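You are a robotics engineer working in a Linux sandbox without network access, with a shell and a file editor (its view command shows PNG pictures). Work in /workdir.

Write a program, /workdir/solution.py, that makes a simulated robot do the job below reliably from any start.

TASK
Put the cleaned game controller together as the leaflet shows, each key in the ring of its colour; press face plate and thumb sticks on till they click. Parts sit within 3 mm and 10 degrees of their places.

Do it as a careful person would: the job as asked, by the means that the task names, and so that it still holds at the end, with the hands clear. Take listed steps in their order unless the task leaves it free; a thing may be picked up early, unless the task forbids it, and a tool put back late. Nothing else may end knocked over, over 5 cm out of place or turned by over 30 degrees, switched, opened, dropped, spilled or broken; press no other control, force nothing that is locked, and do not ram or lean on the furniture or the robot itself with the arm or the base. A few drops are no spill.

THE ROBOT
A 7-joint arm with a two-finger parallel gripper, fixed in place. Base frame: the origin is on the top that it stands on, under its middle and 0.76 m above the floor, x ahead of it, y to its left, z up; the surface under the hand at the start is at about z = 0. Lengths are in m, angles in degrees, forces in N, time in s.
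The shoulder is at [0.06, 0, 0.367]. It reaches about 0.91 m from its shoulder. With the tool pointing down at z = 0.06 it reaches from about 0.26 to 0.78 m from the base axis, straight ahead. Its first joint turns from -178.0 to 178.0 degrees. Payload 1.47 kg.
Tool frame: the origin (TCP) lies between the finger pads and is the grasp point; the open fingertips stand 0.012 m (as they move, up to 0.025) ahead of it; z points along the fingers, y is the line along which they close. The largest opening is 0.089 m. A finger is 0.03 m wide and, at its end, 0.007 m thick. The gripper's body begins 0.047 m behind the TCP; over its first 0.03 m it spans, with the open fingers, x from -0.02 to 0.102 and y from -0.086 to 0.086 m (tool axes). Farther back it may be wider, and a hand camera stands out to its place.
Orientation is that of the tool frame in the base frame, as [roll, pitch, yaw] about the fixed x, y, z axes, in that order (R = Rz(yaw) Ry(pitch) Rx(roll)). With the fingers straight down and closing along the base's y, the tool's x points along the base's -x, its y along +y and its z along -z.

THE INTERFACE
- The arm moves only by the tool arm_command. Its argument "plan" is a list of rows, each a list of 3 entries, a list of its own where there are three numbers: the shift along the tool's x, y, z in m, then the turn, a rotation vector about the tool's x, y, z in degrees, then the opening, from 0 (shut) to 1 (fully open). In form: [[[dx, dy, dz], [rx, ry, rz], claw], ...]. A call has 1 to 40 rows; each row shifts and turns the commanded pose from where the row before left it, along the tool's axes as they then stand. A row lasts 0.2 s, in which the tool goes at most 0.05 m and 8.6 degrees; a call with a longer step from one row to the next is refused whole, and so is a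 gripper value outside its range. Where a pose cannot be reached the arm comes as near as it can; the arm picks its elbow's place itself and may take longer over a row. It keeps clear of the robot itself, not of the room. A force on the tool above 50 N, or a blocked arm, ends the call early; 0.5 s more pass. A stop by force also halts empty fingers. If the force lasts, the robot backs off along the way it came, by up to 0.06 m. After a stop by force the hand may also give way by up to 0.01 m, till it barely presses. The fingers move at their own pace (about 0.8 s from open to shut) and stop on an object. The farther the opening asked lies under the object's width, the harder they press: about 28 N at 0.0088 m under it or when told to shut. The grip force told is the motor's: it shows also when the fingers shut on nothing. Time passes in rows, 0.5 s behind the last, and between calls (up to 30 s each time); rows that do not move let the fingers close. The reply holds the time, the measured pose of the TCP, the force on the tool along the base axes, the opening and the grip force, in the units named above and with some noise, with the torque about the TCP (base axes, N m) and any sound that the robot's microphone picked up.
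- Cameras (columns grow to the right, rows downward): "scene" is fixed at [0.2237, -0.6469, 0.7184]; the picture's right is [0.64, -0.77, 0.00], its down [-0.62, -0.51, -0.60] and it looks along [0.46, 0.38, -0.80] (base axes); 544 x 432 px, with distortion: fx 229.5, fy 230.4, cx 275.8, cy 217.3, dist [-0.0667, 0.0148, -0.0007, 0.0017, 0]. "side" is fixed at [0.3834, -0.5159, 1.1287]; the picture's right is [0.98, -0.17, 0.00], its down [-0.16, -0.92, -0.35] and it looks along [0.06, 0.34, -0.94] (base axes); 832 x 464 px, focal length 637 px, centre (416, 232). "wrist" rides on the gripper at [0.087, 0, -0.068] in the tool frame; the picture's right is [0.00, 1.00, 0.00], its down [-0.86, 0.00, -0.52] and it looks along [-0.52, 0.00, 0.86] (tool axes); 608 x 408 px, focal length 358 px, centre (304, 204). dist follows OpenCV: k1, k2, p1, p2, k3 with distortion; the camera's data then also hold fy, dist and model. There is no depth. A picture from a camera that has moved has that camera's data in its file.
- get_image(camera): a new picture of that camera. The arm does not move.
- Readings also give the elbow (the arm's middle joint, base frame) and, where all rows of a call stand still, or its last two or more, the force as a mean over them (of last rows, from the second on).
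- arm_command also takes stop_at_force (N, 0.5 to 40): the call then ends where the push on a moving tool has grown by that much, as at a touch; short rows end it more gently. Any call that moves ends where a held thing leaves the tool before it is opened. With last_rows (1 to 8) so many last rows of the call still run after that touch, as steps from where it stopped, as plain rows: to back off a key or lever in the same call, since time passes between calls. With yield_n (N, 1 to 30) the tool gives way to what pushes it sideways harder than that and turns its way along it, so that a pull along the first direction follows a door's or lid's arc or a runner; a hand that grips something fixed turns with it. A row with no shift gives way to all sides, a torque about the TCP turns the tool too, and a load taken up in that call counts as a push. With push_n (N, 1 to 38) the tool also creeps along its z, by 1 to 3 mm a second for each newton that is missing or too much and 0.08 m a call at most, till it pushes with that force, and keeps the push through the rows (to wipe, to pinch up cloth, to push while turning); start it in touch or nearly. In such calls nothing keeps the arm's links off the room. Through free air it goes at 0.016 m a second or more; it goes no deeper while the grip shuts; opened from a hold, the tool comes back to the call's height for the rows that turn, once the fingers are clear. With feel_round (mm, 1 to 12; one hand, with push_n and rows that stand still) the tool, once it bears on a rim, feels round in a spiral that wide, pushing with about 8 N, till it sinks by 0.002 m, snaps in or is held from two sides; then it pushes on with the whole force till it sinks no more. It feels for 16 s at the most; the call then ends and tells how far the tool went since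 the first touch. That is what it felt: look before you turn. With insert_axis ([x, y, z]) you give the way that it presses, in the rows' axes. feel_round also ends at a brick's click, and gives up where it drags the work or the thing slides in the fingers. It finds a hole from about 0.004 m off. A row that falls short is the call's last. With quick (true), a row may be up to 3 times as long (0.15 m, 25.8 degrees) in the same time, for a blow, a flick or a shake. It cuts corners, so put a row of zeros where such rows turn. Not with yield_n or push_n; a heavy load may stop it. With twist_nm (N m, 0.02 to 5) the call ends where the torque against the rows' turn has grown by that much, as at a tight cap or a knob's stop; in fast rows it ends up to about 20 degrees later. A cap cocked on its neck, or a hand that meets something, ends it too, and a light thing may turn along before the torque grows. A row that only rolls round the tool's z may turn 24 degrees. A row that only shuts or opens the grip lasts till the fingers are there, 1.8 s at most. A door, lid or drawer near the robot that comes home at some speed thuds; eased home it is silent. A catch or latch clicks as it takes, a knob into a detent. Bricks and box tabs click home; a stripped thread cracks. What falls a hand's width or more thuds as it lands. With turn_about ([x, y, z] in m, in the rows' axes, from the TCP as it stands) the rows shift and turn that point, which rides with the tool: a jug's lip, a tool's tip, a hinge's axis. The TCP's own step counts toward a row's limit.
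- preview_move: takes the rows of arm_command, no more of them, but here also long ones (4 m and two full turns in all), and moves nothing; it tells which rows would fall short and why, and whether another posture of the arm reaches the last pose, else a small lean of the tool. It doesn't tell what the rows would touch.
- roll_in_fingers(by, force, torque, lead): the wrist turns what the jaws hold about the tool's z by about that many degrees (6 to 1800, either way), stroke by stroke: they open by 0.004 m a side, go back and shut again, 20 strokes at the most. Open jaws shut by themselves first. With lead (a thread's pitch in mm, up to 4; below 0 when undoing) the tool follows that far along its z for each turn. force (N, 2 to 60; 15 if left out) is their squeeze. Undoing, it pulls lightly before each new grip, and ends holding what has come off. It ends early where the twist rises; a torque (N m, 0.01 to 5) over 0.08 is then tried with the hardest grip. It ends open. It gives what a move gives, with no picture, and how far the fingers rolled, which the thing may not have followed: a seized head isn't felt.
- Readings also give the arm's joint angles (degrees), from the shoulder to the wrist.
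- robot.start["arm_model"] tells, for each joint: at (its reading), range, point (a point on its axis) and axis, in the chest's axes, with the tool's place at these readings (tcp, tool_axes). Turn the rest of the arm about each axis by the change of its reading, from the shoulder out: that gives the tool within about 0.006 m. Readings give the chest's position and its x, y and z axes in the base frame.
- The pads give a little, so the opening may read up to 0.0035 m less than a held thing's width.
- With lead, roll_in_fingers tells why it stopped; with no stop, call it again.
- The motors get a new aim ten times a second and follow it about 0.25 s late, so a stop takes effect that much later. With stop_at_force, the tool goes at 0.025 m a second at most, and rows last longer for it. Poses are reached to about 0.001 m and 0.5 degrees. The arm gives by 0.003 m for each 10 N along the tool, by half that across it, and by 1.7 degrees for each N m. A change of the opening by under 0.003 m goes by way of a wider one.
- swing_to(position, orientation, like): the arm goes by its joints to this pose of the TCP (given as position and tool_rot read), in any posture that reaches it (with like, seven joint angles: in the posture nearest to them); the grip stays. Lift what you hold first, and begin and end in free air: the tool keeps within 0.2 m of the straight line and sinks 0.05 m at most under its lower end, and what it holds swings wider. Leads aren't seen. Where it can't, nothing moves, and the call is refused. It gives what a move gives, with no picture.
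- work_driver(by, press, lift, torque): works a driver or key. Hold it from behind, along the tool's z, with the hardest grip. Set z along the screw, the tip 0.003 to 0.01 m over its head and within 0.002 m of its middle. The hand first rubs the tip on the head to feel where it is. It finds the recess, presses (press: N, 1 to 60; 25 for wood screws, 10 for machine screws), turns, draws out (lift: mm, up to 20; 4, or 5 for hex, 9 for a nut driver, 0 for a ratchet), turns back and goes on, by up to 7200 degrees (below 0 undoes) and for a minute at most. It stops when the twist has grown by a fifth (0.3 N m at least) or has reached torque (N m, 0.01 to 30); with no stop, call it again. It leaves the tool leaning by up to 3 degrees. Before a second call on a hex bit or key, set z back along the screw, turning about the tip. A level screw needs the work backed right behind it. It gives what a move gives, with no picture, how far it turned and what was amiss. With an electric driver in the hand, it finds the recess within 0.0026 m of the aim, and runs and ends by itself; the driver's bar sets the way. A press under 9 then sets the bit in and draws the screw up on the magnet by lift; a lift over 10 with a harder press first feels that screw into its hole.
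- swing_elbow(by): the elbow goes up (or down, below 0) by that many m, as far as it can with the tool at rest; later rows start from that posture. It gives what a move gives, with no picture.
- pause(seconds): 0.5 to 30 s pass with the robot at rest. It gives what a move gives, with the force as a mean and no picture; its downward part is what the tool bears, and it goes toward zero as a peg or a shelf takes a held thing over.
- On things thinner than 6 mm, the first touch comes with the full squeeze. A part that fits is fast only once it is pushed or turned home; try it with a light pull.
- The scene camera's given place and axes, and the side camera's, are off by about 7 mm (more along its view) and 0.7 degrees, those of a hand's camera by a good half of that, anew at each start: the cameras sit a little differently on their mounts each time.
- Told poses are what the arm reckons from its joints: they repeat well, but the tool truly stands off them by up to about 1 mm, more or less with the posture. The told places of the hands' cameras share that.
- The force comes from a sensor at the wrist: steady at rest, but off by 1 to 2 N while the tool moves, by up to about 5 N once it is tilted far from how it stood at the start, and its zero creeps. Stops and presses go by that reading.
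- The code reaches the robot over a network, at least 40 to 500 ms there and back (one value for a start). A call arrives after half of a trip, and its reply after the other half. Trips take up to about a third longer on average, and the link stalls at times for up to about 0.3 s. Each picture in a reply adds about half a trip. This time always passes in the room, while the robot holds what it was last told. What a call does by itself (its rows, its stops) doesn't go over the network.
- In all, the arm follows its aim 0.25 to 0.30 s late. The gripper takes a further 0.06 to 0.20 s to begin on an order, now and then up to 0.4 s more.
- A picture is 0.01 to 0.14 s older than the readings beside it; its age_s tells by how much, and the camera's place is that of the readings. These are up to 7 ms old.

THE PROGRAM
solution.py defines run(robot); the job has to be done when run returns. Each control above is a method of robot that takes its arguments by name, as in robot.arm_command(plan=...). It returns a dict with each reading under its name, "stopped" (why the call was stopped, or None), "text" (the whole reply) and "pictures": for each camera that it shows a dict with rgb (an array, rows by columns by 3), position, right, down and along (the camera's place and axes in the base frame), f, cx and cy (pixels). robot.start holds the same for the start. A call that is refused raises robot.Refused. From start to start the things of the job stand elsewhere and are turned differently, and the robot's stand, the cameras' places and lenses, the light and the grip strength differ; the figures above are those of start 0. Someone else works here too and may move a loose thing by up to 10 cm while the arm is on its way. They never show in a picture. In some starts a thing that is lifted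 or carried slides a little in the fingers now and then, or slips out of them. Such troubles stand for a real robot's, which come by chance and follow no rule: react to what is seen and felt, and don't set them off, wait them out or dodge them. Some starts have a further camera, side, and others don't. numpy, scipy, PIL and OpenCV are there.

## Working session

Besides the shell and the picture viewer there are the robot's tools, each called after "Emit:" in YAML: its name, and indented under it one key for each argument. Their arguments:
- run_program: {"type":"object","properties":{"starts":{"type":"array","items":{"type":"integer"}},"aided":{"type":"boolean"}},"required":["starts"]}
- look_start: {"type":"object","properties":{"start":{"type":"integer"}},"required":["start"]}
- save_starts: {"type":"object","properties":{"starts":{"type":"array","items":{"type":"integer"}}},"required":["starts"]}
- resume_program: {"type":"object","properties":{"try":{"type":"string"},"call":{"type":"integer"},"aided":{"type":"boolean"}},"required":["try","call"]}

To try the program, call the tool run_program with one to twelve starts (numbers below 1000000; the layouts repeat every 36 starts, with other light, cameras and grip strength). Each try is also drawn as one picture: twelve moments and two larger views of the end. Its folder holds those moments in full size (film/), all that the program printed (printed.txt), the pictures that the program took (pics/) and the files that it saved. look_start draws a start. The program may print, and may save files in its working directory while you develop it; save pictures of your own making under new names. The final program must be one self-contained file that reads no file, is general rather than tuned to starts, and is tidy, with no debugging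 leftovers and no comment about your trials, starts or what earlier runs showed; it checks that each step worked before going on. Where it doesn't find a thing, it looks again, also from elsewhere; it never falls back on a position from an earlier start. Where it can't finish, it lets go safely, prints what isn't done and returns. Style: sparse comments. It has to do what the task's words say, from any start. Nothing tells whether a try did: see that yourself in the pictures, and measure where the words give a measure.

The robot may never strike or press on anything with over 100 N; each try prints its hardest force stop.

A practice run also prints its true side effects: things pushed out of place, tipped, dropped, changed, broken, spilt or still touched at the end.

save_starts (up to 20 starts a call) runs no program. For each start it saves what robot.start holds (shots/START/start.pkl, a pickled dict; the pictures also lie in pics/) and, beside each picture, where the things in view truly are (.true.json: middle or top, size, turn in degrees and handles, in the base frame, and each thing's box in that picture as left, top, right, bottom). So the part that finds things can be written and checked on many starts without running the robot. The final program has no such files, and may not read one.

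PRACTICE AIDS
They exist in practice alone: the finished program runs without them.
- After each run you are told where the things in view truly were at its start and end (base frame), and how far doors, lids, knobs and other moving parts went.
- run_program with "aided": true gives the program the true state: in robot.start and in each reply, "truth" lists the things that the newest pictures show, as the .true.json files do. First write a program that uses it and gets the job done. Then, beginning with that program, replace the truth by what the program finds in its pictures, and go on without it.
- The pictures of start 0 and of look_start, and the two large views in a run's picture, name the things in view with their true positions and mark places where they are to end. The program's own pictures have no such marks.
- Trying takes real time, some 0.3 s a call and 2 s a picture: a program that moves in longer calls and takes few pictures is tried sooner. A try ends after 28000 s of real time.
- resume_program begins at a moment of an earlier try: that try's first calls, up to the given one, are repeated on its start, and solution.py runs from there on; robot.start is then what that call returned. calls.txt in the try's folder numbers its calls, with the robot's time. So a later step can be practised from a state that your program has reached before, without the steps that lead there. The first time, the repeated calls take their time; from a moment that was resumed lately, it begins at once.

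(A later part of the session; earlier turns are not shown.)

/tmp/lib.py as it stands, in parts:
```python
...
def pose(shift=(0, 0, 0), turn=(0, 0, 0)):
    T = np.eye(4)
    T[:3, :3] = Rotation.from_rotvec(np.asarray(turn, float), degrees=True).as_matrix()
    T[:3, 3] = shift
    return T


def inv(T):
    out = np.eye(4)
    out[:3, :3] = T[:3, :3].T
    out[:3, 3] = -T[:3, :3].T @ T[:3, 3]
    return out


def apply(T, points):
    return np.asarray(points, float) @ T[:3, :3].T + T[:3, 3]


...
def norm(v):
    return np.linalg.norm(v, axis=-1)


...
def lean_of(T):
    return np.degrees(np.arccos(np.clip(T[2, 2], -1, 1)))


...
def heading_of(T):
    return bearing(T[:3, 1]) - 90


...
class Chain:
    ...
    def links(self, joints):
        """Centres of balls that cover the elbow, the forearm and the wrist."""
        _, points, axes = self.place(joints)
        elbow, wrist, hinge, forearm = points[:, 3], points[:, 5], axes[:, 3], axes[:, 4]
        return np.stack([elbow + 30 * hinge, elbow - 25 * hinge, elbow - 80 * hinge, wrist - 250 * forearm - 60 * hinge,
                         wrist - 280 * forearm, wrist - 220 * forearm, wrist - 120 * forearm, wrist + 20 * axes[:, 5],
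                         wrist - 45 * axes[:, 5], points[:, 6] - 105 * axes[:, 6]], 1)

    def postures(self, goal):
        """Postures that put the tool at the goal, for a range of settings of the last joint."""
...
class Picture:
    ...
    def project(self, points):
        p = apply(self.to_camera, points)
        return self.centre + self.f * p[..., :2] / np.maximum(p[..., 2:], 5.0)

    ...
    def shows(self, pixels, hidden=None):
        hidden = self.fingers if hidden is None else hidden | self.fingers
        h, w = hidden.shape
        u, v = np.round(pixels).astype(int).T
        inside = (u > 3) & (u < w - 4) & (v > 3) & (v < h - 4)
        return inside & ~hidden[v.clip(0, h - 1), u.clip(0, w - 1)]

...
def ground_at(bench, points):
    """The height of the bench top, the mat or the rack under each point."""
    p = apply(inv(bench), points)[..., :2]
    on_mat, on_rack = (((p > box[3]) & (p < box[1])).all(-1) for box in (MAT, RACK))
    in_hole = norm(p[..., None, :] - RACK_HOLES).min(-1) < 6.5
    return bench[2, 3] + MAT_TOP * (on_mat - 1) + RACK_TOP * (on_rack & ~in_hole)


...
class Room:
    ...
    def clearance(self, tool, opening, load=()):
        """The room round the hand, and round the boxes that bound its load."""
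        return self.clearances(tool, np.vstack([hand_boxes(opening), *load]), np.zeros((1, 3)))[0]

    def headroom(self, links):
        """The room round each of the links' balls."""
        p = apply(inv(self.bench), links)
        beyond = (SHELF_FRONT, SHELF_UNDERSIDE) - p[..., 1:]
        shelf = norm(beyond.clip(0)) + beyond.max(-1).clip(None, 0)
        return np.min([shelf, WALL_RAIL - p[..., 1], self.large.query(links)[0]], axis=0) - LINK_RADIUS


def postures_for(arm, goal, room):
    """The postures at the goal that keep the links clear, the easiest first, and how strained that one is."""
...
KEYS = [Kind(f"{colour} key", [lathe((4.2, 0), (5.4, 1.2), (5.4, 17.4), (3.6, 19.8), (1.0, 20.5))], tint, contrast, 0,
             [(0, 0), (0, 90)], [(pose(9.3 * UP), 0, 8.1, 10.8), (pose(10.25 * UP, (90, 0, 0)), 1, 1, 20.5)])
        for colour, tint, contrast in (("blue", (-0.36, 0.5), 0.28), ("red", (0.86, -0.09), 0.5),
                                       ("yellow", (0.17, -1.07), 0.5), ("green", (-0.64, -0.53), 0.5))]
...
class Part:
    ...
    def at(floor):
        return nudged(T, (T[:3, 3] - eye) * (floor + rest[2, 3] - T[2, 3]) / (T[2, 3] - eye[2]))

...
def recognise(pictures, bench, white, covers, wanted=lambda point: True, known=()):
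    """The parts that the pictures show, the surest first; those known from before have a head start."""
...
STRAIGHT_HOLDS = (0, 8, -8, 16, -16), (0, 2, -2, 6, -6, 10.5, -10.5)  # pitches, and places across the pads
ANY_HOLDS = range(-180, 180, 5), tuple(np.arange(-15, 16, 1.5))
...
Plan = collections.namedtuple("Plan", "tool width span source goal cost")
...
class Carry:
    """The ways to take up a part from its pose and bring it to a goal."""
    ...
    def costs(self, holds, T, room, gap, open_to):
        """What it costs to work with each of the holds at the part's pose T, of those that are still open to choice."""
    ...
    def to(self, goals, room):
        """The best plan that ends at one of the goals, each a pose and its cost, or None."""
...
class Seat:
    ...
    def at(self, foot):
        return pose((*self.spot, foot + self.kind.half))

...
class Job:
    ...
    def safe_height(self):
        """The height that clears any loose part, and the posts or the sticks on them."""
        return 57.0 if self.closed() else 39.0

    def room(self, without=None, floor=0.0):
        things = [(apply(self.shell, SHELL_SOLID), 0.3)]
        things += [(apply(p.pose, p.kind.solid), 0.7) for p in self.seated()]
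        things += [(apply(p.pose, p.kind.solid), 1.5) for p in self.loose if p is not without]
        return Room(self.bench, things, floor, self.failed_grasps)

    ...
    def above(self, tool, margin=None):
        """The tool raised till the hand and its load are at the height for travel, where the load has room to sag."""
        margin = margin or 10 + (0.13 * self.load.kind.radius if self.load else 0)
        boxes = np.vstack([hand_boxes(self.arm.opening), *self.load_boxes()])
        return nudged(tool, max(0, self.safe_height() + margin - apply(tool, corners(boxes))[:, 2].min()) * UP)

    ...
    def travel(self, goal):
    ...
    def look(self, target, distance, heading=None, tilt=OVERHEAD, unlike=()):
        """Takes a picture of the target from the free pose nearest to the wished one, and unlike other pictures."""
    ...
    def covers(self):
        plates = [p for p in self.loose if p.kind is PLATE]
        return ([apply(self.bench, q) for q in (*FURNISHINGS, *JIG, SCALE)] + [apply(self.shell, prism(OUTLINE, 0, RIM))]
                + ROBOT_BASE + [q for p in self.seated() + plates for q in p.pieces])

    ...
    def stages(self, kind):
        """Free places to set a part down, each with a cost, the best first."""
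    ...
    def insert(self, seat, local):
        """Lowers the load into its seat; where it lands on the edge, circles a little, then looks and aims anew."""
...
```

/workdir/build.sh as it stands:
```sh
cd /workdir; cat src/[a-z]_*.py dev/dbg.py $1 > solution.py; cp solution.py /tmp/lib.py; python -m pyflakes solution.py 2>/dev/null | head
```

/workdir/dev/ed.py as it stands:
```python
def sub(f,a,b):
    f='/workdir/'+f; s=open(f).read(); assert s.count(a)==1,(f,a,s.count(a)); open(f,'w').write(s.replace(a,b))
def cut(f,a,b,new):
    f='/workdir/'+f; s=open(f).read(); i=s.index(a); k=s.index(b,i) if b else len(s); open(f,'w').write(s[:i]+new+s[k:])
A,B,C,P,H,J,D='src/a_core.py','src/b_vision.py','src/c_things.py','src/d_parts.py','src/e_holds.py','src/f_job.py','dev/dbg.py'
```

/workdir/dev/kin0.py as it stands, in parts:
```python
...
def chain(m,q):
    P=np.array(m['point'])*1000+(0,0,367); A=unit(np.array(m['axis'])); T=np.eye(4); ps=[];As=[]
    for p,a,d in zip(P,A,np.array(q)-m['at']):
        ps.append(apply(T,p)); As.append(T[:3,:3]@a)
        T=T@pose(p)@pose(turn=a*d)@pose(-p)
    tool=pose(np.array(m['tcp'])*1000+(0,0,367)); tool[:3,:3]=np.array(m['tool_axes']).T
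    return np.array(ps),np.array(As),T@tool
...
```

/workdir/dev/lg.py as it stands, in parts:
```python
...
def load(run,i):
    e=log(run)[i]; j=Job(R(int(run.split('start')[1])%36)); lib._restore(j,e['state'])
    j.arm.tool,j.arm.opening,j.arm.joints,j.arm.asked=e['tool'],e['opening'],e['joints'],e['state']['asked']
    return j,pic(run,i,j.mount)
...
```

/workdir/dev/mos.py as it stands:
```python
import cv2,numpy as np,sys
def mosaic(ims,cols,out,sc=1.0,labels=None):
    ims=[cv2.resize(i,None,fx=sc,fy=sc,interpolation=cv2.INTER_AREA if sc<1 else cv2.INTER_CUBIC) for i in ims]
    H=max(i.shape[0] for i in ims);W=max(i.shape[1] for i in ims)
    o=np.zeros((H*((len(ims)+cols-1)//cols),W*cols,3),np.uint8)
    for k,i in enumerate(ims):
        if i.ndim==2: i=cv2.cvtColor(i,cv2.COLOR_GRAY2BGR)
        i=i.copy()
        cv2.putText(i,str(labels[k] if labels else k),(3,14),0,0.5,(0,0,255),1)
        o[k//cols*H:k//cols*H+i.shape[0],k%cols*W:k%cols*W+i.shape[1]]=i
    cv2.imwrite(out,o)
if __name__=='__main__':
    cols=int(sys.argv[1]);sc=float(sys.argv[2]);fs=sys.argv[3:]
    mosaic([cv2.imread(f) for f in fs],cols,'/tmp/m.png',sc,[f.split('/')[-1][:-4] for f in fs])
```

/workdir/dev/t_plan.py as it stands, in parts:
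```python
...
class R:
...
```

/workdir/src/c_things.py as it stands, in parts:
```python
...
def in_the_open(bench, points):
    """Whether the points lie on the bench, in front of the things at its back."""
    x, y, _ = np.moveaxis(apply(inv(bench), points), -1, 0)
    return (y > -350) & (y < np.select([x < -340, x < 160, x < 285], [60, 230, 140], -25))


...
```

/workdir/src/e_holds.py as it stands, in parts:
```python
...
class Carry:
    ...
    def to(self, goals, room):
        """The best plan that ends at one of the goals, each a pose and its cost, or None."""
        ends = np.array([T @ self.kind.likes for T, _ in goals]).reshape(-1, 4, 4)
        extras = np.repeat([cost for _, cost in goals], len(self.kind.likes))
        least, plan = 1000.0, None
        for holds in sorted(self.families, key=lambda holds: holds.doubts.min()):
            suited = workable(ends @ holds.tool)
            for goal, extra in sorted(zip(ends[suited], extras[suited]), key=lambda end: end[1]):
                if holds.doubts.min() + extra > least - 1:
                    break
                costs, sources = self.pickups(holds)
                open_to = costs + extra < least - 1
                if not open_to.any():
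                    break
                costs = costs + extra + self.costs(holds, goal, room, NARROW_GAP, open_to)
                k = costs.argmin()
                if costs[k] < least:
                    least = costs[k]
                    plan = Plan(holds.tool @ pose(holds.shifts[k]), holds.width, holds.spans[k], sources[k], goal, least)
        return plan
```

View /workdir/runs/051_start310/film.png

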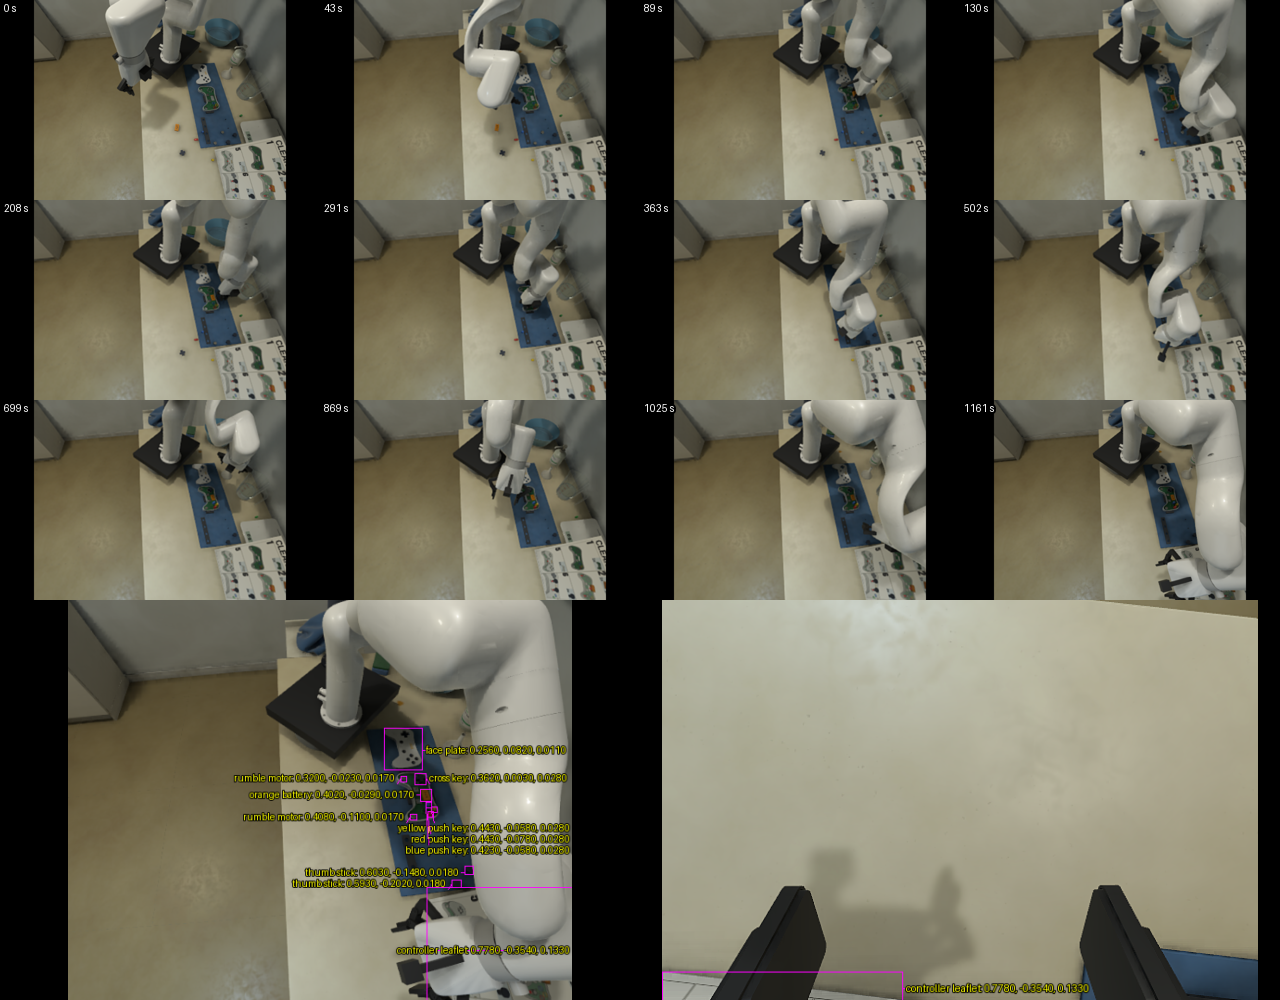

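```bash
cd /workdir/dev; cat lg.py; cat > t_see.py <<'EOF'
from lg import *
lib.note=lambda *a:None
for i in range(66,167):
    j,p=load('051_start310',i)
    px=p.project(np.array([661,31,10.]))
    if p.shows(px[None])[0]: print(i,px.round(),apply(inv(j.bench),p.eye).round(), apply(inv(j.bench),np.array([661,31,10.])).round())
EOF
python t_see.py
```

```text
import sys; sys.path[:0]=['/tmp','/workdir/dev']
import os; os.environ['OMP_NUM_THREADS']=os.environ['OPENBLAS_NUM_THREADS']='1'
from lib import *
import lib,pickle,time,glob
from mos import mosaic
from t_plan import R
np.set_printoptions(suppress=True,precision=1,linewidth=200)
lib.note=lambda *a: print(*a)
_c={}
def log(run):
    if run not in _c: _c[run]=pickle.load(open(f'/workdir/runs/{run}/log.pkl','rb'))
    return _c[run]
def load(run,i):
    e=log(run)[i]; j=Job(R(int(run.split('start')[1])%36)); lib._restore(j,e['state'])
    j.arm.tool,j.arm.opening,j.arm.joints,j.arm.asked=e['tool'],e['opening'],e['joints'],e['state']['asked']
    return j,pic(run,i,j.mount)
def pic(run,i,mount):
    e=log(run)[i]; return Picture(dict(e['data'],rgb=cv2.imdecode(e['png'],1)),e['tool'],e['opening'],mount)
def bgr(p,g=1.0): return np.uint8(255*(p.rgb[...,::-1]/255)**g).copy()
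def crop(p,at,r=60,sc=4,marks=(),g=0.6):
    c=p.project(np.array(at,float)); A=np.array([[sc,0,sc*(r-c[0])],[0,sc,sc*(r-c[1])]],float)
    im=cv2.warpAffine(bgr(p,g),A,(2*r*sc,2*r*sc),flags=cv2.INTER_CUBIC)
    for pts,col in marks:
        for q in p.project(pts)@A[:,:2].T+A[:,2]: cv2.circle(im,tuple(np.int32(np.round(q))),1,col,-1)
    return im
if __name__=='__main__':
    # lg.py cols scale run:i,i run:i
    ims,ls=[],[]
    for a in sys.argv[3:]:
        run,ii=a.split(':')
        for i in map(int,ii.split(',')):
            ims.append(np.uint8(255*(cv2.imdecode(log(run)[i]['png'],1)[...,::-1]/255)**0.7)); ls.append(f'{run} p{i}')
    mosaic(ims,int(sys.argv[1]),'/tmp/m.png',float(sys.argv[2]),ls)
67 [440.  94.] [111. 177. 193.] [141. 251.   4.]
68 [117. 147.] [228. 180. 150.] [141. 251.   4.]
69 [112. 262.] [221. 129. 138.] [141. 251.   4.]
70 [230. 122.] [133. 158. 300.] [141. 251.   4.]
71 [ 48. 159.] [189.  39. 300.] [141. 251.   4.]
81 [276. 144.] [120. 199. 300.] [141. 251.   4.]
87 [478.  15.] [157.  39. 300.] [141. 251.   4.]
89 [555.  24.] [107.  -2. 300.] [141. 251.   4.]
95 [396. 211.] [ 85. 200. 300.] [141. 251.   4.]
109 [352. 250.] [ 30.   1. 213.] [141. 251.   4.]
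117 [ 77. 295.] [206.   3. 290.] [141. 251.   4.]
123 [269. 199.] [224. 132. 261.] [141. 251.   4.]
137 [332.  99.] [ 99. 171. 300.] [141. 251.   4.]
143 [565.  83.] [148.  51. 290.] [141. 251.   4.]
145 [593. 145.] [175.   9. 300.] [141. 251.   4.]
151 [358. 185.] [ 78. 212. 290.] [141. 251.   4.]
157 [302. 399.] [168. -17. 290.] [141. 251.   4.]
164 [ 27. 281.] [-92. -10. 260.] [141. 251.   4.]
165 [243. 231.] [108.  72. 261.] [141. 251.   4.]
```

```bash
cd /workdir; python dev/lg.py 3 0.8 051_start310:68,70,81,95,123,151
```

```text
(no output)
```

View /tmp/m.png

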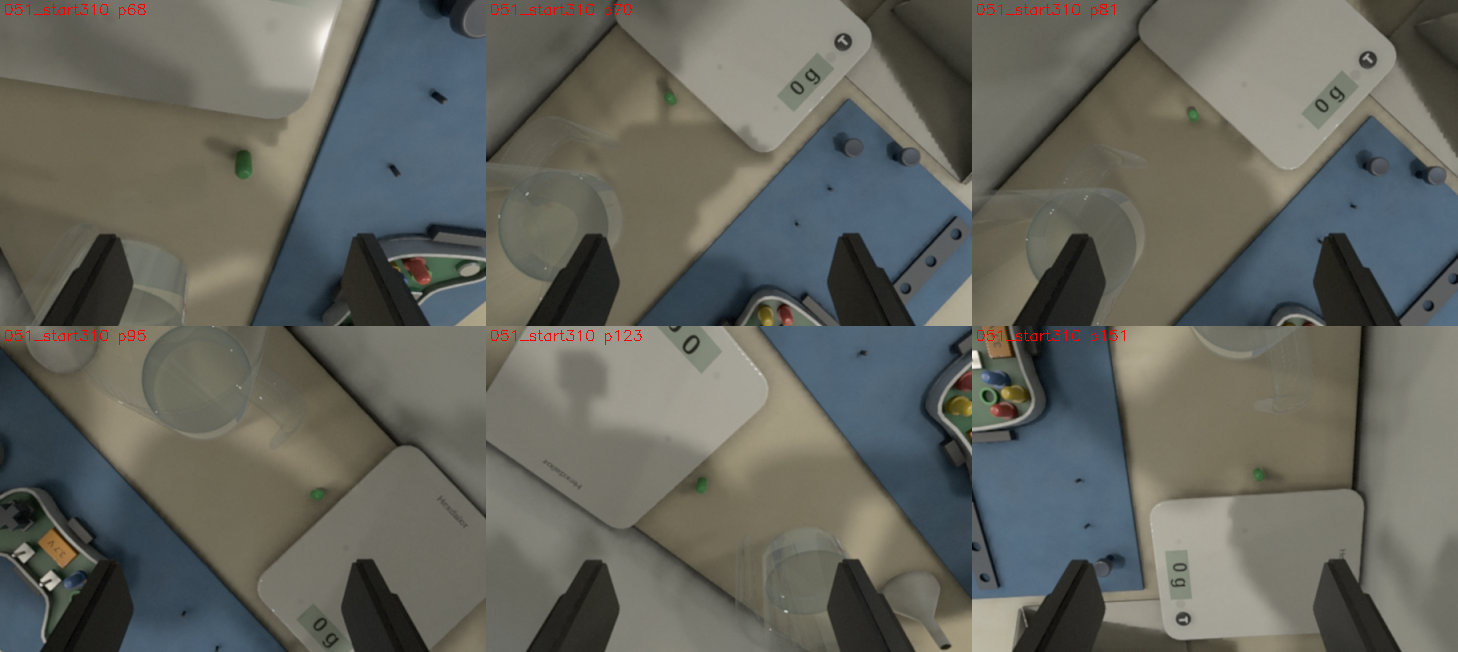

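```bash
cd /workdir; ls dev; cat dev/t_plan.py | head -40; ls -t dev/r*.py | head -3; cat $(ls -t dev/r*.py | head -1); grep -n "" runs/051_start310/calls.txt | sed -n 290,310p | cut -c1-140
```

```text
collect.py
colours.py
data.py
dbg.py
drop.py
e1.py
ed.py
ends.py
explore_lib.py
fallen.py
fit1.py
fit2.py
fit3.py
fit4.py
flip.py
geo.py
handfit.py
kin0.py
kin1.py
lay.py
layouts.py
leaf.py
lg.py
links.py
matposes.pkl
matposes.py
mkplates.py
mkresume.py
mos.py
moves.txt
plates.pkl
shelf.py
solid0.py
src_v0
t1.py
t2.py
t_det.py
t_fallen.py
t_hand.py
t_hold.py
t_lay.py
t_mat.py
t_plan.py
t_plate.py
t_print.py
t_prof.py
t_reach.py
t_rec.py
t_rows.py
t_see.py
t_settle.py
t_show.py
t_sits.py
t_stat.py
t_tmp.py
t_truth.py
t_v.py
t_well.py
t_why.py
x.py
x1.py
x2.py
x3.py
x4.py
x5.py
import sys; sys.path[:0]=['/tmp','/workdir/dev']
from lib import *
import pickle,time
M=pickle.load(open('/workdir/dev/matposes.pkl','rb'))
np.set_printoptions(suppress=True,precision=0,linewidth=200)
class R:
    class Refused(Exception): pass
    def __init__(s,n): s.start=pickle.load(open(f'/workdir/shots/{n}/start.pkl','rb')); s.n=0; s.mx=np.zeros(7)
    def swing_to(s,position,orientation,like):
        s.n+=1; s.mx=np.maximum(s.mx,np.abs(like)); return {'position':position,'tool_rot':orientation,'joint angles':like,'width':0.0888,'stopped':None}
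for s in [] if __name__!="__main__" else map(int,sys.argv[1:]) if sys.argv[1:] else range(36):
    r=R(s); j=Job(r); j.picture=lambda:None; j.bench=j.shell=M[s]; t=time.time(); out=[]
    todo=[((0,0,0),280,None,20)]+[((0,0,18),d,azimuth(M[s])+h,tl) for h,d,tl in [(70, 230, OVERHEAD), (80, 160, 0), (150, 160, 0), (190, 170, 25), (230, 160, 0), (300, 160, 0)]]
    todo+=[((*xy,0),300,None,OVERHEAD) for xy in ((-140,10),(20,-170),(240,-170),(190,40))]+[((*xy,0),150,None,25) for xy in ((-182,0),(260,80),(350,-100),(0,-250),(116,192),(-200,-80))]
    for p,d,h,tl in todo:
        n=r.n
        try: j.look(apply(M[s],p),d,h,tl); out.append('%d/%d'%(r.n-n,np.degrees(np.arctan2(j.arm.tool[2,0],-j.arm.tool[2,2]))+.5))
        except Trouble as e: out.append(str(e))
    print(s,' '.join(out),round(time.time()-t,1),r.mx)
290:290 575.5 s swing_to
291:291 575.6 s get_image
292:292 580.9 s swing_to
293:293 582.4 s swing_to
294:294 583.7 s swing_to
295:295 583.8 s get_image
296:296 590.1 s swing_to
297:297 591.0 s swing_to
298:298 591.2 s get_image
299:299 595.1 s swing_to
300:300 596.6 s swing_to
301:301 596.7 s get_image
302:302 600.0 s swing_to
303:303 600.1 s get_image
304:304 605.0 s swing_to
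305:305 606.6 s swing_to
306:306 606.7 s get_image
307:307 611.9 s swing_to
308:308 613.3 s swing_to
309:309 613.4 s get_image
310:310 617.8 s swing_tols: cannot access 'dev/r*.py': No such file or directory
ls: cannot access 'dev/r*.py': No such file or directory
```

```bash
cd /workdir; cat dev/mkresume.py; cat dev/t_reach.py | head -50; sed -n 268,282p runs/051_start310/calls.txt
```

```text
# mkresume.py RUN STATE_PIC OVERVIEW_PIC LOST_EXPR  -> /tmp/resume.py
import sys,pickle,base64
run,i,o,lost=sys.argv[1],int(sys.argv[2]),int(sys.argv[3]),sys.argv[4]
L=pickle.load(open(f'/workdir/runs/{run}/log.pkl','rb')); st=pickle.load(open(f'/workdir/shots/{int(run.split("start")[1])%36}/start.pkl','rb'))
blob=base64.b64encode(pickle.dumps((L[i]['state'],L[o],{k:st[k] for k in ('arm_model','chest position')}))).decode()
open('/tmp/resume.py','w').write(f'''
import base64
_S,_O,_M=pickle.loads(base64.b64decode("{blob}"))
_ci=Chain.__init__
Chain.__init__=lambda self,start:_ci(self,start if 'arm_model' in start else _M)
def _prep(j):
    _restore(j,_S); j.lost={lost}; j.overview=Picture(dict(_O['data'],rgb=cv2.imdecode(_O['png'],1)),_O['tool'],_O['opening'],j.mount)
Job.prepare=_prep
_f=Job.fill; _skip=set(_S['filled'])
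def _ff(j,seat):
    k=j.seats.index(seat)
    if k in _skip: return _skip.discard(k)
    return _f(j,seat)
Job.fill=_ff
''')
from lg import *
M=pickle.load(open('matposes.pkl','rb')); lib.note=lambda *a: None
import itertools
for s in map(int,sys.argv[1:]):
    r=R(s); j=Job(r); j.picture=lambda:None; j.bench=j.shell=M[s]@pose((0,-6,0)); j.seats=lib.SEATS; t=time.time(); out=[]; least=[99]
    sw=j.arm.swing
    def swing(q):
        h=j.room().headroom(j.arm.chain.links(np.linspace(j.arm.joints,q,15))).min(1); least.append(h[1:].min()); sw(q)
    j.arm.swing=swing; j.arm.grip=lambda o:None
    todo=[((0,0,0),280,None,20)]+[((0,0,18),d,azimuth(M[s])+h,tl) for h,d,tl in [(70, 230, OVERHEAD), (80, 160, 0), (150, 160, 0), (220, 160, 0), (290, 160, 0), (290, 190, 25)]]
    todo+=[((0,0,18),240,None,OVERHEAD),((-182,0,0),240,None,25)]+[((*xy,0),300,None,OVERHEAD) for xy in SURVEY+WIDER_SURVEY]+[((*xy,0),150,None,25) for xy in ((260,80),(350,-100),(0,-250),(116,192))]
    for p,d,h,tl in todo:
        try: j.look(apply(j.bench,p),d,h,tl)
        except Trouble as e: out.append(f'look{p}:{str(e)[:9]}')
    costs=[]
    for seat in j.seats:
        src=j.bench@pose((-182,0,0) if seat.kind is PLATE else (190,0,0))@seat.kind.rests[0]
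        plan=Carry(j.arm,seat.kind,src,STRAIGHT_HOLDS,j.room()).to([(j.shell@seat.at(seat.release),0)],j.room())
        if not plan: out.append('noplan '+seat.kind.name); continue
        costs.append(round(plan.cost))
        try:
            j.arm.opening=j.arm.asked=plan.width+10; j.travel(j.above(plan.source@plan.tool)); j.load=Load(seat.kind,plan.width,inv(plan.tool),src); j.travel(j.above(plan.goal@plan.tool))
        except Trouble as e: out.append(seat.kind.name+':'+str(e)[:9])
        j.load=None; j.filled.append(seat)
    print(s,costs,'min',round(least[1]),np.round(np.sort(least[2:])[:3]).tolist(),out,round(time.time()-t),flush=True)
268 525.1 s swing_to
269 525.3 s get_image
270 529.5 s swing_to
271 530.4 s swing_to
272 530.6 s get_image
273 536.2 s arm_command
274 537.6 s swing_to
275 537.8 s get_image
276 539.3 s arm_command
277 540.4 s arm_command
278 542.5 s swing_to
279 544.6 s arm_command
280 544.7 s get_image
281 549.8 s swing_to
282 549.9 s get_image
```

```bash
cd /workdir; cat > /tmp/e.py <<'EOF'
import sys; sys.path.insert(0,'/workdir/dev')
from ed import *
sub(C,'''"""Whether the points lie on the bench, in front of the things at its back."""''','''"""Whether the points lie on the bench, short of the wall, the bowl, the scale and the leaflet."""''')
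sub(C,"[60, 230, 140], -25","[60, 335, 140], -25")
EOF
python /tmp/e.py; sh build.sh; cd dev; cat > t_see.py <<'EOF'
from lg import *
lib.note=lambda *a:None
for i in list(range(70,97))+[123,151,164,165]:
    j,p=load('051_start310',i)
    t=time.time()
    ps=recognise([p],j.bench,j.white,j.covers())
    print(i,apply(inv(j.bench),p.eye).round(),[(q.kind.name,apply(inv(j.bench),q.centre)[:2].round().tolist(),round(q.share,2)) for q in ps],round(time.time()-t,1))
EOF
python t_see.py; cat > t_back.py <<'EOF'
from lg import *
M=pickle.load(open('matposes.pkl','rb')); lib.note=lambda *a: None
for s in map(int,sys.argv[1:]):
    out=[]
    for xy in ((141,251),(120,280),(140,300),(70,200),(100,225),(40,140),(-110,170),(-130,240),(300,-45),(275,60),(200,125),(380,-50)):
        r=R(s); j=Job(r); j.picture=lambda:None; j.bench=j.shell=M[s]@pose((0,-6,0)); j.seats=lib.SEATS; j.arm.grip=lambda o:None
        k=KEYS[0]; p=apply(j.bench,(*xy,0)); src=pose((*p[:2],ground_at(j.bench,p)))@k.rests[0]; part=Part(k,src,1,True); j.loose=[part]
        res=''
        try:
            j.look(apply(j.bench,(0,0,18)),240)
            j.look(part.centre,150,tilt=25); a=norm(apply(j.arm.tool,j.mount[:3,3])-part.centre)
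            j.look(part.centre,140,tilt=-5); res+='L%d '%a
            plan=Carry(j.arm,k,src,STRAIGHT_HOLDS,j.room(part)).to([(j.shell@j.seats[4].at(12),0)],j.room())
            if not plan or plan.cost>70:
                res+='(%s)'%(plan and round(plan.cost))
                plan=Carry(j.arm,k,src,ANY_HOLDS,j.room(part)).to([(st@k.rests[0],c) for st,c in j.stages(k)],j.room(part)) or plan
            if plan:
                res+='c%d'%plan.cost; j.arm.opening=j.arm.asked=plan.width+10; j.travel(j.above(plan.source@plan.tool))
            else: res+='NOPLAN'
        except Trouble as e: res+=str(e)[:12]
        out.append(f'{xy}:{res}')
    print(s,' | '.join(out),flush=True)
EOF
timeout 500 python t_back.py 22 0 18 5 30
```

```text
70 [133. 158. 300.] [('green key', [140.0, 250.0], np.float64(0.74)), ('thumb stick', [256.0, 37.0], np.float64(0.66)), ('motor', [232.0, 79.0], np.float64(0.59))] 2.4
71 [189.  39. 300.] [('green key', [140.0, 251.0], np.float64(0.77)), ('thumb stick', [225.0, 83.0], np.float64(0.69)), ('thumb stick', [256.0, 37.0], np.float64(0.64)), ('motor', [234.0, -53.0], np.float64(0.27))] 4.2
72 [-141.   10.  300.] [] 2.4
73 [ 238. -171.  300.] [('thumb stick', [257.0, 36.0], np.float64(0.72))] 2.4
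74 [  19. -169.  300.] [] 2.5
75 [139.   2. 301.] [('thumb stick', [226.0, 83.0], np.float64(0.65)), ('thumb stick', [257.0, 37.0], np.float64(0.64))] 4.0
76 [ 339. -149.  300.] [('motor', [121.0, -57.0], np.float64(0.3)), ('motor', [208.0, -64.0], np.float64(0.25))] 2.1
77 [ 119. -238.  300.] [] 0.9
78 [ -90. -129.  299.] [] 2.8
79 [-231.   40.  300.] [('yellow key', [-386.0, 43.0], np.float64(0.37)), ('motor', [-396.0, 29.0], np.float64(0.28))] 2.8
80 [-81. 120. 300.] [('motor', [-162.0, 141.0], np.float64(0.34))] 2.8
81 [120. 199. 300.] [('thumb stick', [257.0, 36.0], np.float64(0.7)), ('green key', [141.0, 251.0], np.float64(0.69)), ('thumb stick', [226.0, 82.0], np.float64(0.61))] 2.3
82 [ 421. -232.  299.] [('motor', [282.0, -23.0], np.float64(0.3))] 1.0
83 [ -1.   0. 258.] [] 2.4
84 [-10. -37. 300.] [('thumb stick', [257.0, 37.0], np.float64(0.6))] 4.0
85 [ -14. -171.  300.] [('cross key', [-89.0, -24.0], np.float64(0.26))] 2.0
86 [-118.  -44.  290.] [('yellow key', [-382.0, 41.0], np.float64(0.45))] 3.5
87 [157.  39. 300.] [('green key', [140.0, 251.0], np.float64(0.79)), ('thumb stick', [257.0, 37.0], np.float64(0.67)), ('thumb stick', [226.0, 83.0], np.float64(0.57))] 4.5
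88 [ 206. -170.  300.] [('thumb stick', [226.0, 83.0], np.float64(0.8)), ('thumb stick', [257.0, 37.0], np.float64(0.71)), ('motor', [166.0, -66.0], np.float64(0.3))] 3.1
89 [107.  -2. 300.] [('green key', [140.0, 250.0], np.float64(0.89)), ('thumb stick', [226.0, 83.0], np.float64(0.69)), ('motor', [263.0, 41.0], np.float64(0.51)), ('motor', [277.0, -26.0], np.float64(0.44))] 4.3
90 [ 306. -151.  301.] [('thumb stick', [260.0, 40.0], np.float64(0.51)), ('motor', [272.0, 44.0], np.float64(0.46))] 1.4
91 [  87. -241.  300.] [] 1.6
92 [-124. -130.  300.] [] 1.6
93 [-373.  142.  260.] [('yellow key', [-388.0, 45.0], np.float64(0.33)), ('motor', [-355.0, -42.0], np.float64(0.29)), ('motor', [-434.0, -132.0], np.float64(0.26))] 4.5
94 [-114.  119.  299.] [('yellow key', [-383.0, 43.0], np.float64(0.33))] 3.0
95 [ 85. 200. 300.] [('green key', [140.0, 251.0], np.float64(0.69))] 2.0
96 [ 329. -178.  291.] [] 0.1
123 [224. 132. 261.] [('green key', [141.0, 250.0], np.float64(0.75))] 1.1
151 [ 78. 212. 290.] [('green key', [141.0, 250.0], np.float64(0.7)), ('thumb stick', [227.0, 82.0], np.float64(0.69))] 2.2
164 [-92. -10. 260.] [('green key', [141.0, 251.0], np.float64(0.81))] 1.1
165 [108.  72. 261.] [('green key', [141.0, 251.0], np.float64(0.8))] 0.9
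22 (141, 251):L190 c28no clear way | (120, 280):L198 (None)c15 | (140, 300):L198 (None)c169 | (70, 200):L190 c24 | (100, 225):L190 c53 | (40, 140):L189 c13 | (-110, 170):L190 (None)c231 | (-130, 240):no clear way | (300, -45):L189 c10 | (275, 60):L190 (None)NOPLAN | (200, 125):L149 c13 | (380, -50):L189 c9
0 (141, 251):L189 c28no clear way | (120, 280):L190 (None)c15 | (140, 300):L198 (None)c167 | (70, 200):L189 c24 | (100, 225):L189 c53 | (40, 140):L190 c13 | (-110, 170):L190 (None)c186 | (-130, 240):L250 (None)NOPLAN | (300, -45):L190 c10 | (275, 60):L240 (None)NOPLAN | (200, 125):L190 c13 | (380, -50):L190 c8
18 (141, 251):L190 c28no clear way | (120, 280):L190 (None)c15 | (140, 300):L198 (None)c169 | (70, 200):L189 c25 | (100, 225):L189 c53 | (40, 140):L190 c13 | (-110, 170):L239 (None)c237 | (-130, 240):no clear way | (300, -45):L189 c10 | (275, 60):L240 (None)NOPLAN | (200, 125):L190 c14 | (380, -50):L190 c9
5 (141, 251):L190 (106)c47 | (120, 280):L190 (None)c28 | (140, 300):L250 (None)c234 | (70, 200):L190 c23 | (100, 225):L190 c52 | (40, 140):L190 c12 | (-110, 170):L239 (None)c186 | (-130, 240):L250 (None)NOPLAN | (300, -45):L189 c13 | (275, 60):L190 (None)NOPLAN | (200, 125):L150 c15 | (380, -50):L189 (146)c36
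30 (141, 251):L189 c37no clear way | (120, 280):L198 (None)c17 | (140, 300):L198 (None)c171 | (70, 200):L189 c23 | (100, 225):L190 c52 | (40, 140):L189 c12 | (-110, 170):L240 (None)c201 | (-130, 240):L250 (None)NOPLAN | (300, -45):L189 c10 | (275, 60):L189 (None)NOPLAN | (200, 125):L149 c13 | (380, -50):L189 c23
```

```bash
cd /workdir/dev; cat > t_tmp.py <<'EOF'
from lg import *
M=pickle.load(open('matposes.pkl','rb'))
s=22; xy=(141,251)
r=R(s); j=Job(r); j.picture=lambda:None; j.bench=j.shell=M[s]@pose((0,-6,0)); j.seats=lib.SEATS; j.arm.grip=lambda o:None
k=KEYS[0]; p=apply(j.bench,(*xy,0)); src=pose((*p[:2],ground_at(j.bench,p)))@k.rests[0]; part=Part(k,src,1,True); j.loose=[part]
j.look(apply(j.bench,(0,0,18)),240)
j.look(part.centre,150,tilt=25); j.look(part.centre,140,tilt=-5)
for t in range(5):
    plan=Carry(j.arm,k,src,STRAIGHT_HOLDS,j.room(part)).to([(j.shell@j.seats[4].at(12),0)],j.room())
    if not plan: break
    j.arm.opening=j.arm.asked=plan.width+10
    T=plan.source@plan.tool; H=j.above(T); room=j.room(floor=j.safe_height())
    print(plan.cost,heading_of(inv(j.bench)@T),lean_of(T),apply(inv(j.bench),T[:3,3]),apply(inv(j.bench),H[:3,3]),j.room(part).clearance(T,20.8),room.clearance(H,20.8))
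    for X in T,H:
        q,st=postures_for(j.arm,X,room); print(len(q),st,q[:1], len(j.arm.chain.postures(X)), room.headroom(j.arm.chain.links(j.arm.chain.postures(X))).min(1).max())
    j.failed_grasps.append(T)
    try: j.travel(H); print('ok'); break
    except Trouble as e: print(e)
EOF
python t_tmp.py
```

```text
28.46816816885892 -210.0 164.00000000000003 [138.  252.7  29.4] [138.  252.7  71.4] 0.5564422607421875 10.0
0 inf [] 15 17.39064420625928
0 inf [] 15 17.390644206259225
no clear way for the hand
48.47811343317393 -210.0 164.00000000000003 [139.2 252.   34.2] [139.2 252.   71.4] 0.5564422607421875 10.0
0 inf [] 15 18.079737595801618
0 inf [] 15 18.07973759580173
no clear way for the hand
67.73015906910483 -45.0 164.00000000000003 [139.  253.   31.3] [139.  253.   71.4] -4.855261008593857 -4.855261008593857
15 13.991209271712023 [[  -3.4   50.9    2.6   92.7   22.5   39.2 -109.7]] 16 31.64347200265999
15 12.895216490081957 [[  -1.2   45.7   -0.4   94.2   24.2   43.1 -109.7]] 15 31.643472002660275
ok
```

```bash
cd /workdir; python - <<'EOF'
import cv2,numpy as np,glob
ims=[]
for s in (22,0,5,30):
    f=sorted(glob.glob(f'shots/{s}/pics/*scene.png'))[0]; ims.append(cv2.resize(cv2.imread(f),(816,648)))
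cv2.imwrite('/tmp/m.png',np.vstack([np.hstack(ims[:2]),np.hstack(ims[2:])]))
EOF
```

```text
(no output)
```

View /tmp/m.png

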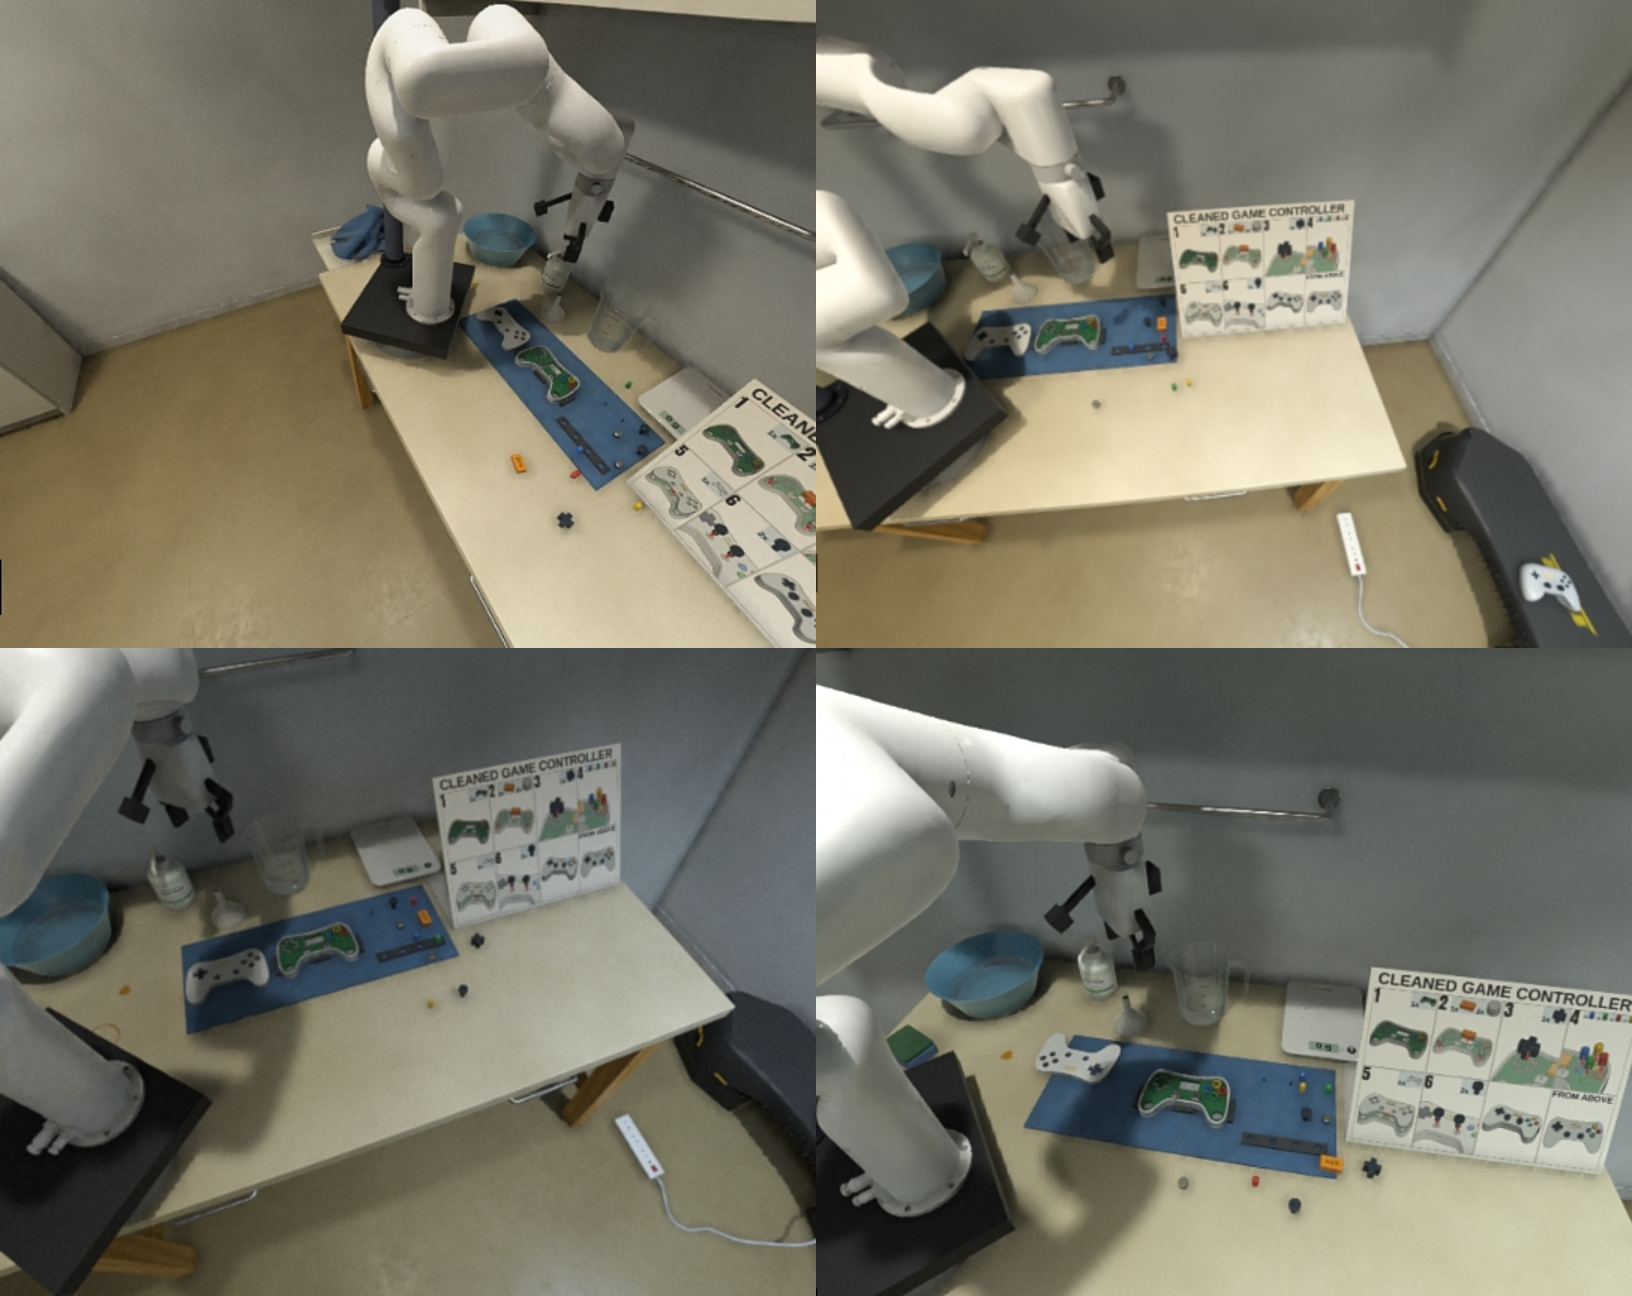

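```bash
cd /workdir; cat > /tmp/e.py <<'EOF'
import sys; sys.path.insert(0,'/workdir/dev')
from ed import *
sub(H,'''                if costs[k] < least:
                    least = costs[k]
                    plan = Plan(holds.tool @ pose(holds.shifts[k]), holds.width, holds.spans[k], sources[k], goal, least)
''','''                tool = holds.tool @ pose(holds.shifts[k])
                if costs[k] < least and all(len(postures_for(self.arm, T @ tool, room)[0]) for T in (sources[k], goal)):
                    least = costs[k]
                    plan = Plan(tool, holds.width, holds.spans[k], sources[k], goal, least)
''')
EOF
python /tmp/e.py; sh build.sh; cd dev; python t_tmp.py; cd ..; for r in runs/051_start30[1245689] runs/051_start311; do echo $r; grep -A12 "found thumb" $r/notes.txt | grep -E "hold|gripped|in hand|down|circled|push" | cut -c1-80 ; done
```

```text
67.73015906910483 -45.0 164.00000000000003 [139.  253.   31.3] [139.  253.   71.4] -4.855261008593857 -4.855261008593857
15 13.991209271712023 [[  -3.4   50.9    2.6   92.7   22.5   39.2 -109.7]] 16 31.64347200265999
15 12.895216490081957 [[  -1.2   45.7   -0.4   94.2   24.2   43.1 -109.7]] 15 31.643472002660275
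ok
runs/051_start301
 606 p78 hold [ 2.0 0.0 27.4] 0.00 18.80 7.20 8.70
 619 p79 gripped 18.70 [-0.3 0.6 -0.4]
 624 p80 in hand [-0.3 -0.3 0.3 1.0] 0.54
 629 p80 down [0.3 0.5] 28.67 27.50
 632 p80 circled [0.1 0.7] 21.77
 635 p80 push 7 66.00 None [-0.2 -0.1 8.0]
 638 p80 push 11 62.00 snap [-0.9 -1.1 11.4]
 658 p84 hold [ 0.0 0.0 27.4] 0.00 18.80 7.20 8.44
 671 p85 gripped 18.70 [ 0.8 -0.1 -0.1]
 677 p86 in hand [-0.9 -0.8 0.4 1.5] 0.75
 683 p86 down [-0.6 0.8] 22.25 27.50
 685 p86 push 7 66.50 None [-3.3 0.0 7.8]
 688 p86 push 11 62.30 snap [-4.2 0.5 10.8]
runs/051_start302
 668 p83 hold [ 2.0 0.0 27.4] 0.00 18.80 7.20 8.70
 681 p84 gripped 18.80 [-0.2 -0.4 -0.3]
 686 p85 in hand [-0.7 -0.7 -0.1 1.4] 0.70
 692 p85 down [0.0 0.3] 23.54 27.50
 694 p85 push 7 67.30 None [-2.4 -0.2 6.2]
 697 p85 push 11 62.20 snap [-4.2 -0.3 11.6]
 714 p89 hold [ 0.0 0.0 27.4] 0.00 18.80 7.20 8.44
 726 p90 gripped 18.80 [ 0.3 -0.4 -0.5]
 730 p91 in hand [-0.2 -0.2 -0.9 -0.8] 0.76
 736 p91 down [-0.2 0.5] 23.83 27.50
 738 p91 push 7 66.90 None [-2.6 0.2 7.8]
 741 p91 push 11 66.10 None [-2.9 -0.4 10.5]
 744 p91 push 15 61.90 snap [-4.4 0.7 15.3]
runs/051_start304
 496 p68 hold [ 2.0 0.0 27.4] 0.00 18.80 7.20 8.70
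 514 p69 gripped 18.90 [-0.3 0.6 -1.4]
 523 p70 in hand [-0.4 -0.4 0.9 1.2] 0.92
 529 p70 down [-0.5 -0.4] 22.18 27.50
 531 p70 push 7 66.00 None [-2.5 0.0 5.9]
 534 p70 push 11 61.50 snap [-3.6 -0.2 11.0]
 551 p74 hold [ 0.0 0.0 27.4] 0.00 18.80 7.20 8.43
 567 p75 gripped 18.90 [ 0.5 0.6 -1.0]
 571 p76 in hand [-0.5 -0.5 -0.4 -0.3] 0.62
 577 p76 down [-0.3 -1.0] 22.96 27.50
 580 p76 push 7 66.50 None [-2.8 -0.1 6.6]
 582 p76 push 11 64.50 None [-3.0 0.2 10.0]
 585 p76 push 15 60.00 None [-3.3 0.4 12.7]
 598 p76 push 15 71.70 snap [-6.0 0.7 17.2]
runs/051_start305
 578 p73 hold [ 2.0 0.0 27.4] 0.00 18.80 7.20 9.03
 590 p74 gripped 18.90 [ 0.1 -0.3 -1.0]
 595 p75 in hand [-0.1 -0.1 1.1 1.6] 0.99
 601 p75 down [-0.2 0.5] 21.91 27.50
 604 p75 push 7 66.20 None [-2.1 0.5 8.3]
 607 p75 push 11 62.40 snap [-2.8 0.2 12.1]
 625 p79 hold [ 0.0 0.0 27.4] 0.00 18.80 7.20 8.43
 639 p80 gripped 18.90 [-0.9 -0.3 -0.8]
 646 p81 in hand [-0.4 -0.4 -0.7 0.2] 0.61
 652 p81 down [-0.0 0.0] 21.49 27.50
 655 p81 push 7 65.80 None [-1.4 1.8 6.6]
 657 p81 push 11 62.00 snap [-3.5 0.8 10.1]
runs/051_start306
 640 p80 hold [ 2.0 0.0 27.4] 0.00 18.80 7.20 8.71
 653 p81 gripped 18.80 [-0.1 -0.2 -0.8]
 660 p82 in hand [-0.1 -0.1 0.9 1.1] 0.90
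 666 p82 down [0.2 0.2] 23.88 27.50
 668 p82 push 7 67.60 None [-1.5 2.5 6.8]
 671 p82 push 11 62.40 snap [-2.2 2.5 10.3]
 690 p86 hold [ 0.0 0.0 27.4] 0.00 18.80 7.20 8.43
 708 p87 gripped 18.80 [-0.8 0.4 -1.3]
 713 p88 in hand [-0.5 -0.5 0.4 -0.2] 0.71
 718 p88 down [-0.4 0.5] 23.03 27.50
 721 p88 push 7 65.50 None [-1.6 3.3 8.1]
 724 p88 push 11 61.00 snap [-2.5 4.8 12.2]
runs/051_start308
 531 p68 hold [ 2.0 0.0 27.4] 0.00 18.80 7.20 8.70
 547 p69 gripped 18.70 [ 0.8 -0.2 -1.3]
 552 p70 in hand [0.0 0.0 0.4 0.5] 0.93
 558 p70 down [-0.2 0.1] 21.87 27.50
 561 p70 push 7 66.00 None [-2.0 -1.0 6.9]
 564 p70 push 11 62.00 snap [-4.2 -0.9 12.5]
 585 p74 hold [ 0.0 0.0 27.4] 0.00 18.80 7.20 8.44
 598 p75 gripped 18.70 [-0.7 0.1 -0.4]
 604 p76 in hand [0.1 0.1 0.5 2.2] 0.93
 610 p76 down [ 0.9 -0.3] 23.69 27.50
 613 p76 push 7 68.80 None [-1.4 -0.7 6.6]
 616 p76 push 11 64.30 snap [-3.9 -0.5 12.3]
runs/051_start309
 490 p68 hold [ 2.0 0.0 27.4] 0.00 18.80 7.20 8.72
 502 p69 gripped 18.70 [ 0.1 -0.0 -0.6]
 506 p70 in hand [-0.0 -0.0 1.3 1.8] 0.99
 512 p70 down [-0.2 -0.5] 23.63 27.50
 514 p70 push 7 67.40 None [-2.9 -0.1 6.2]
 517 p70 push 11 63.30 snap [-3.2 -0.6 8.0]
 533 p74 hold [ 0.0 0.0 27.4] 0.00 18.80 7.20 8.45
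 549 p75 gripped 18.70 [-0.1 0.1 -1.1]
 554 p76 in hand [-0.4 -0.3 -1.0 0.3] 0.75
 558 p76 down [ 0.4 -0.9] 29.47 27.50
 561 p76 circled [-0.5 0.0] 24.96
 564 p76 push 7 66.70 None [-3.0 0.7 7.8]
 566 p76 push 11 63.00 snap [-2.1 1.4 8.8]
runs/051_start311
 678 p74 hold [ 1.1 0.0 27.3] -8.00 18.80 7.38 10.31
 694 p75 gripped 18.90 [ 0.1 0.1 -0.8]
 705 p76 in hand [-0.8 -0.7 -1.0 0.1] 0.82
 712 p76 down [-0.3 0.2] 22.21 27.50
 715 p76 push 7 66.20 None [-1.8 0.8 5.5]
 718 p76 push 11 61.70 snap [-2.5 1.1 10.2]
 742 p80 hold [ 0.0 0.0 27.4] 0.00 18.80 7.20 8.43
 762 p81 gripped 18.90 [ 0.6 0.0 -1.0]
 770 p82 in hand [-0.8 -0.7 -0.0 0.9] 0.61
 777 p82 down [0.1 0.3] 23.28 27.50
 780 p82 push 7 66.20 None [-2.8 1.5 7.4]
 783 p82 push 11 61.50 snap [-3.3 1.9 11.4]
```

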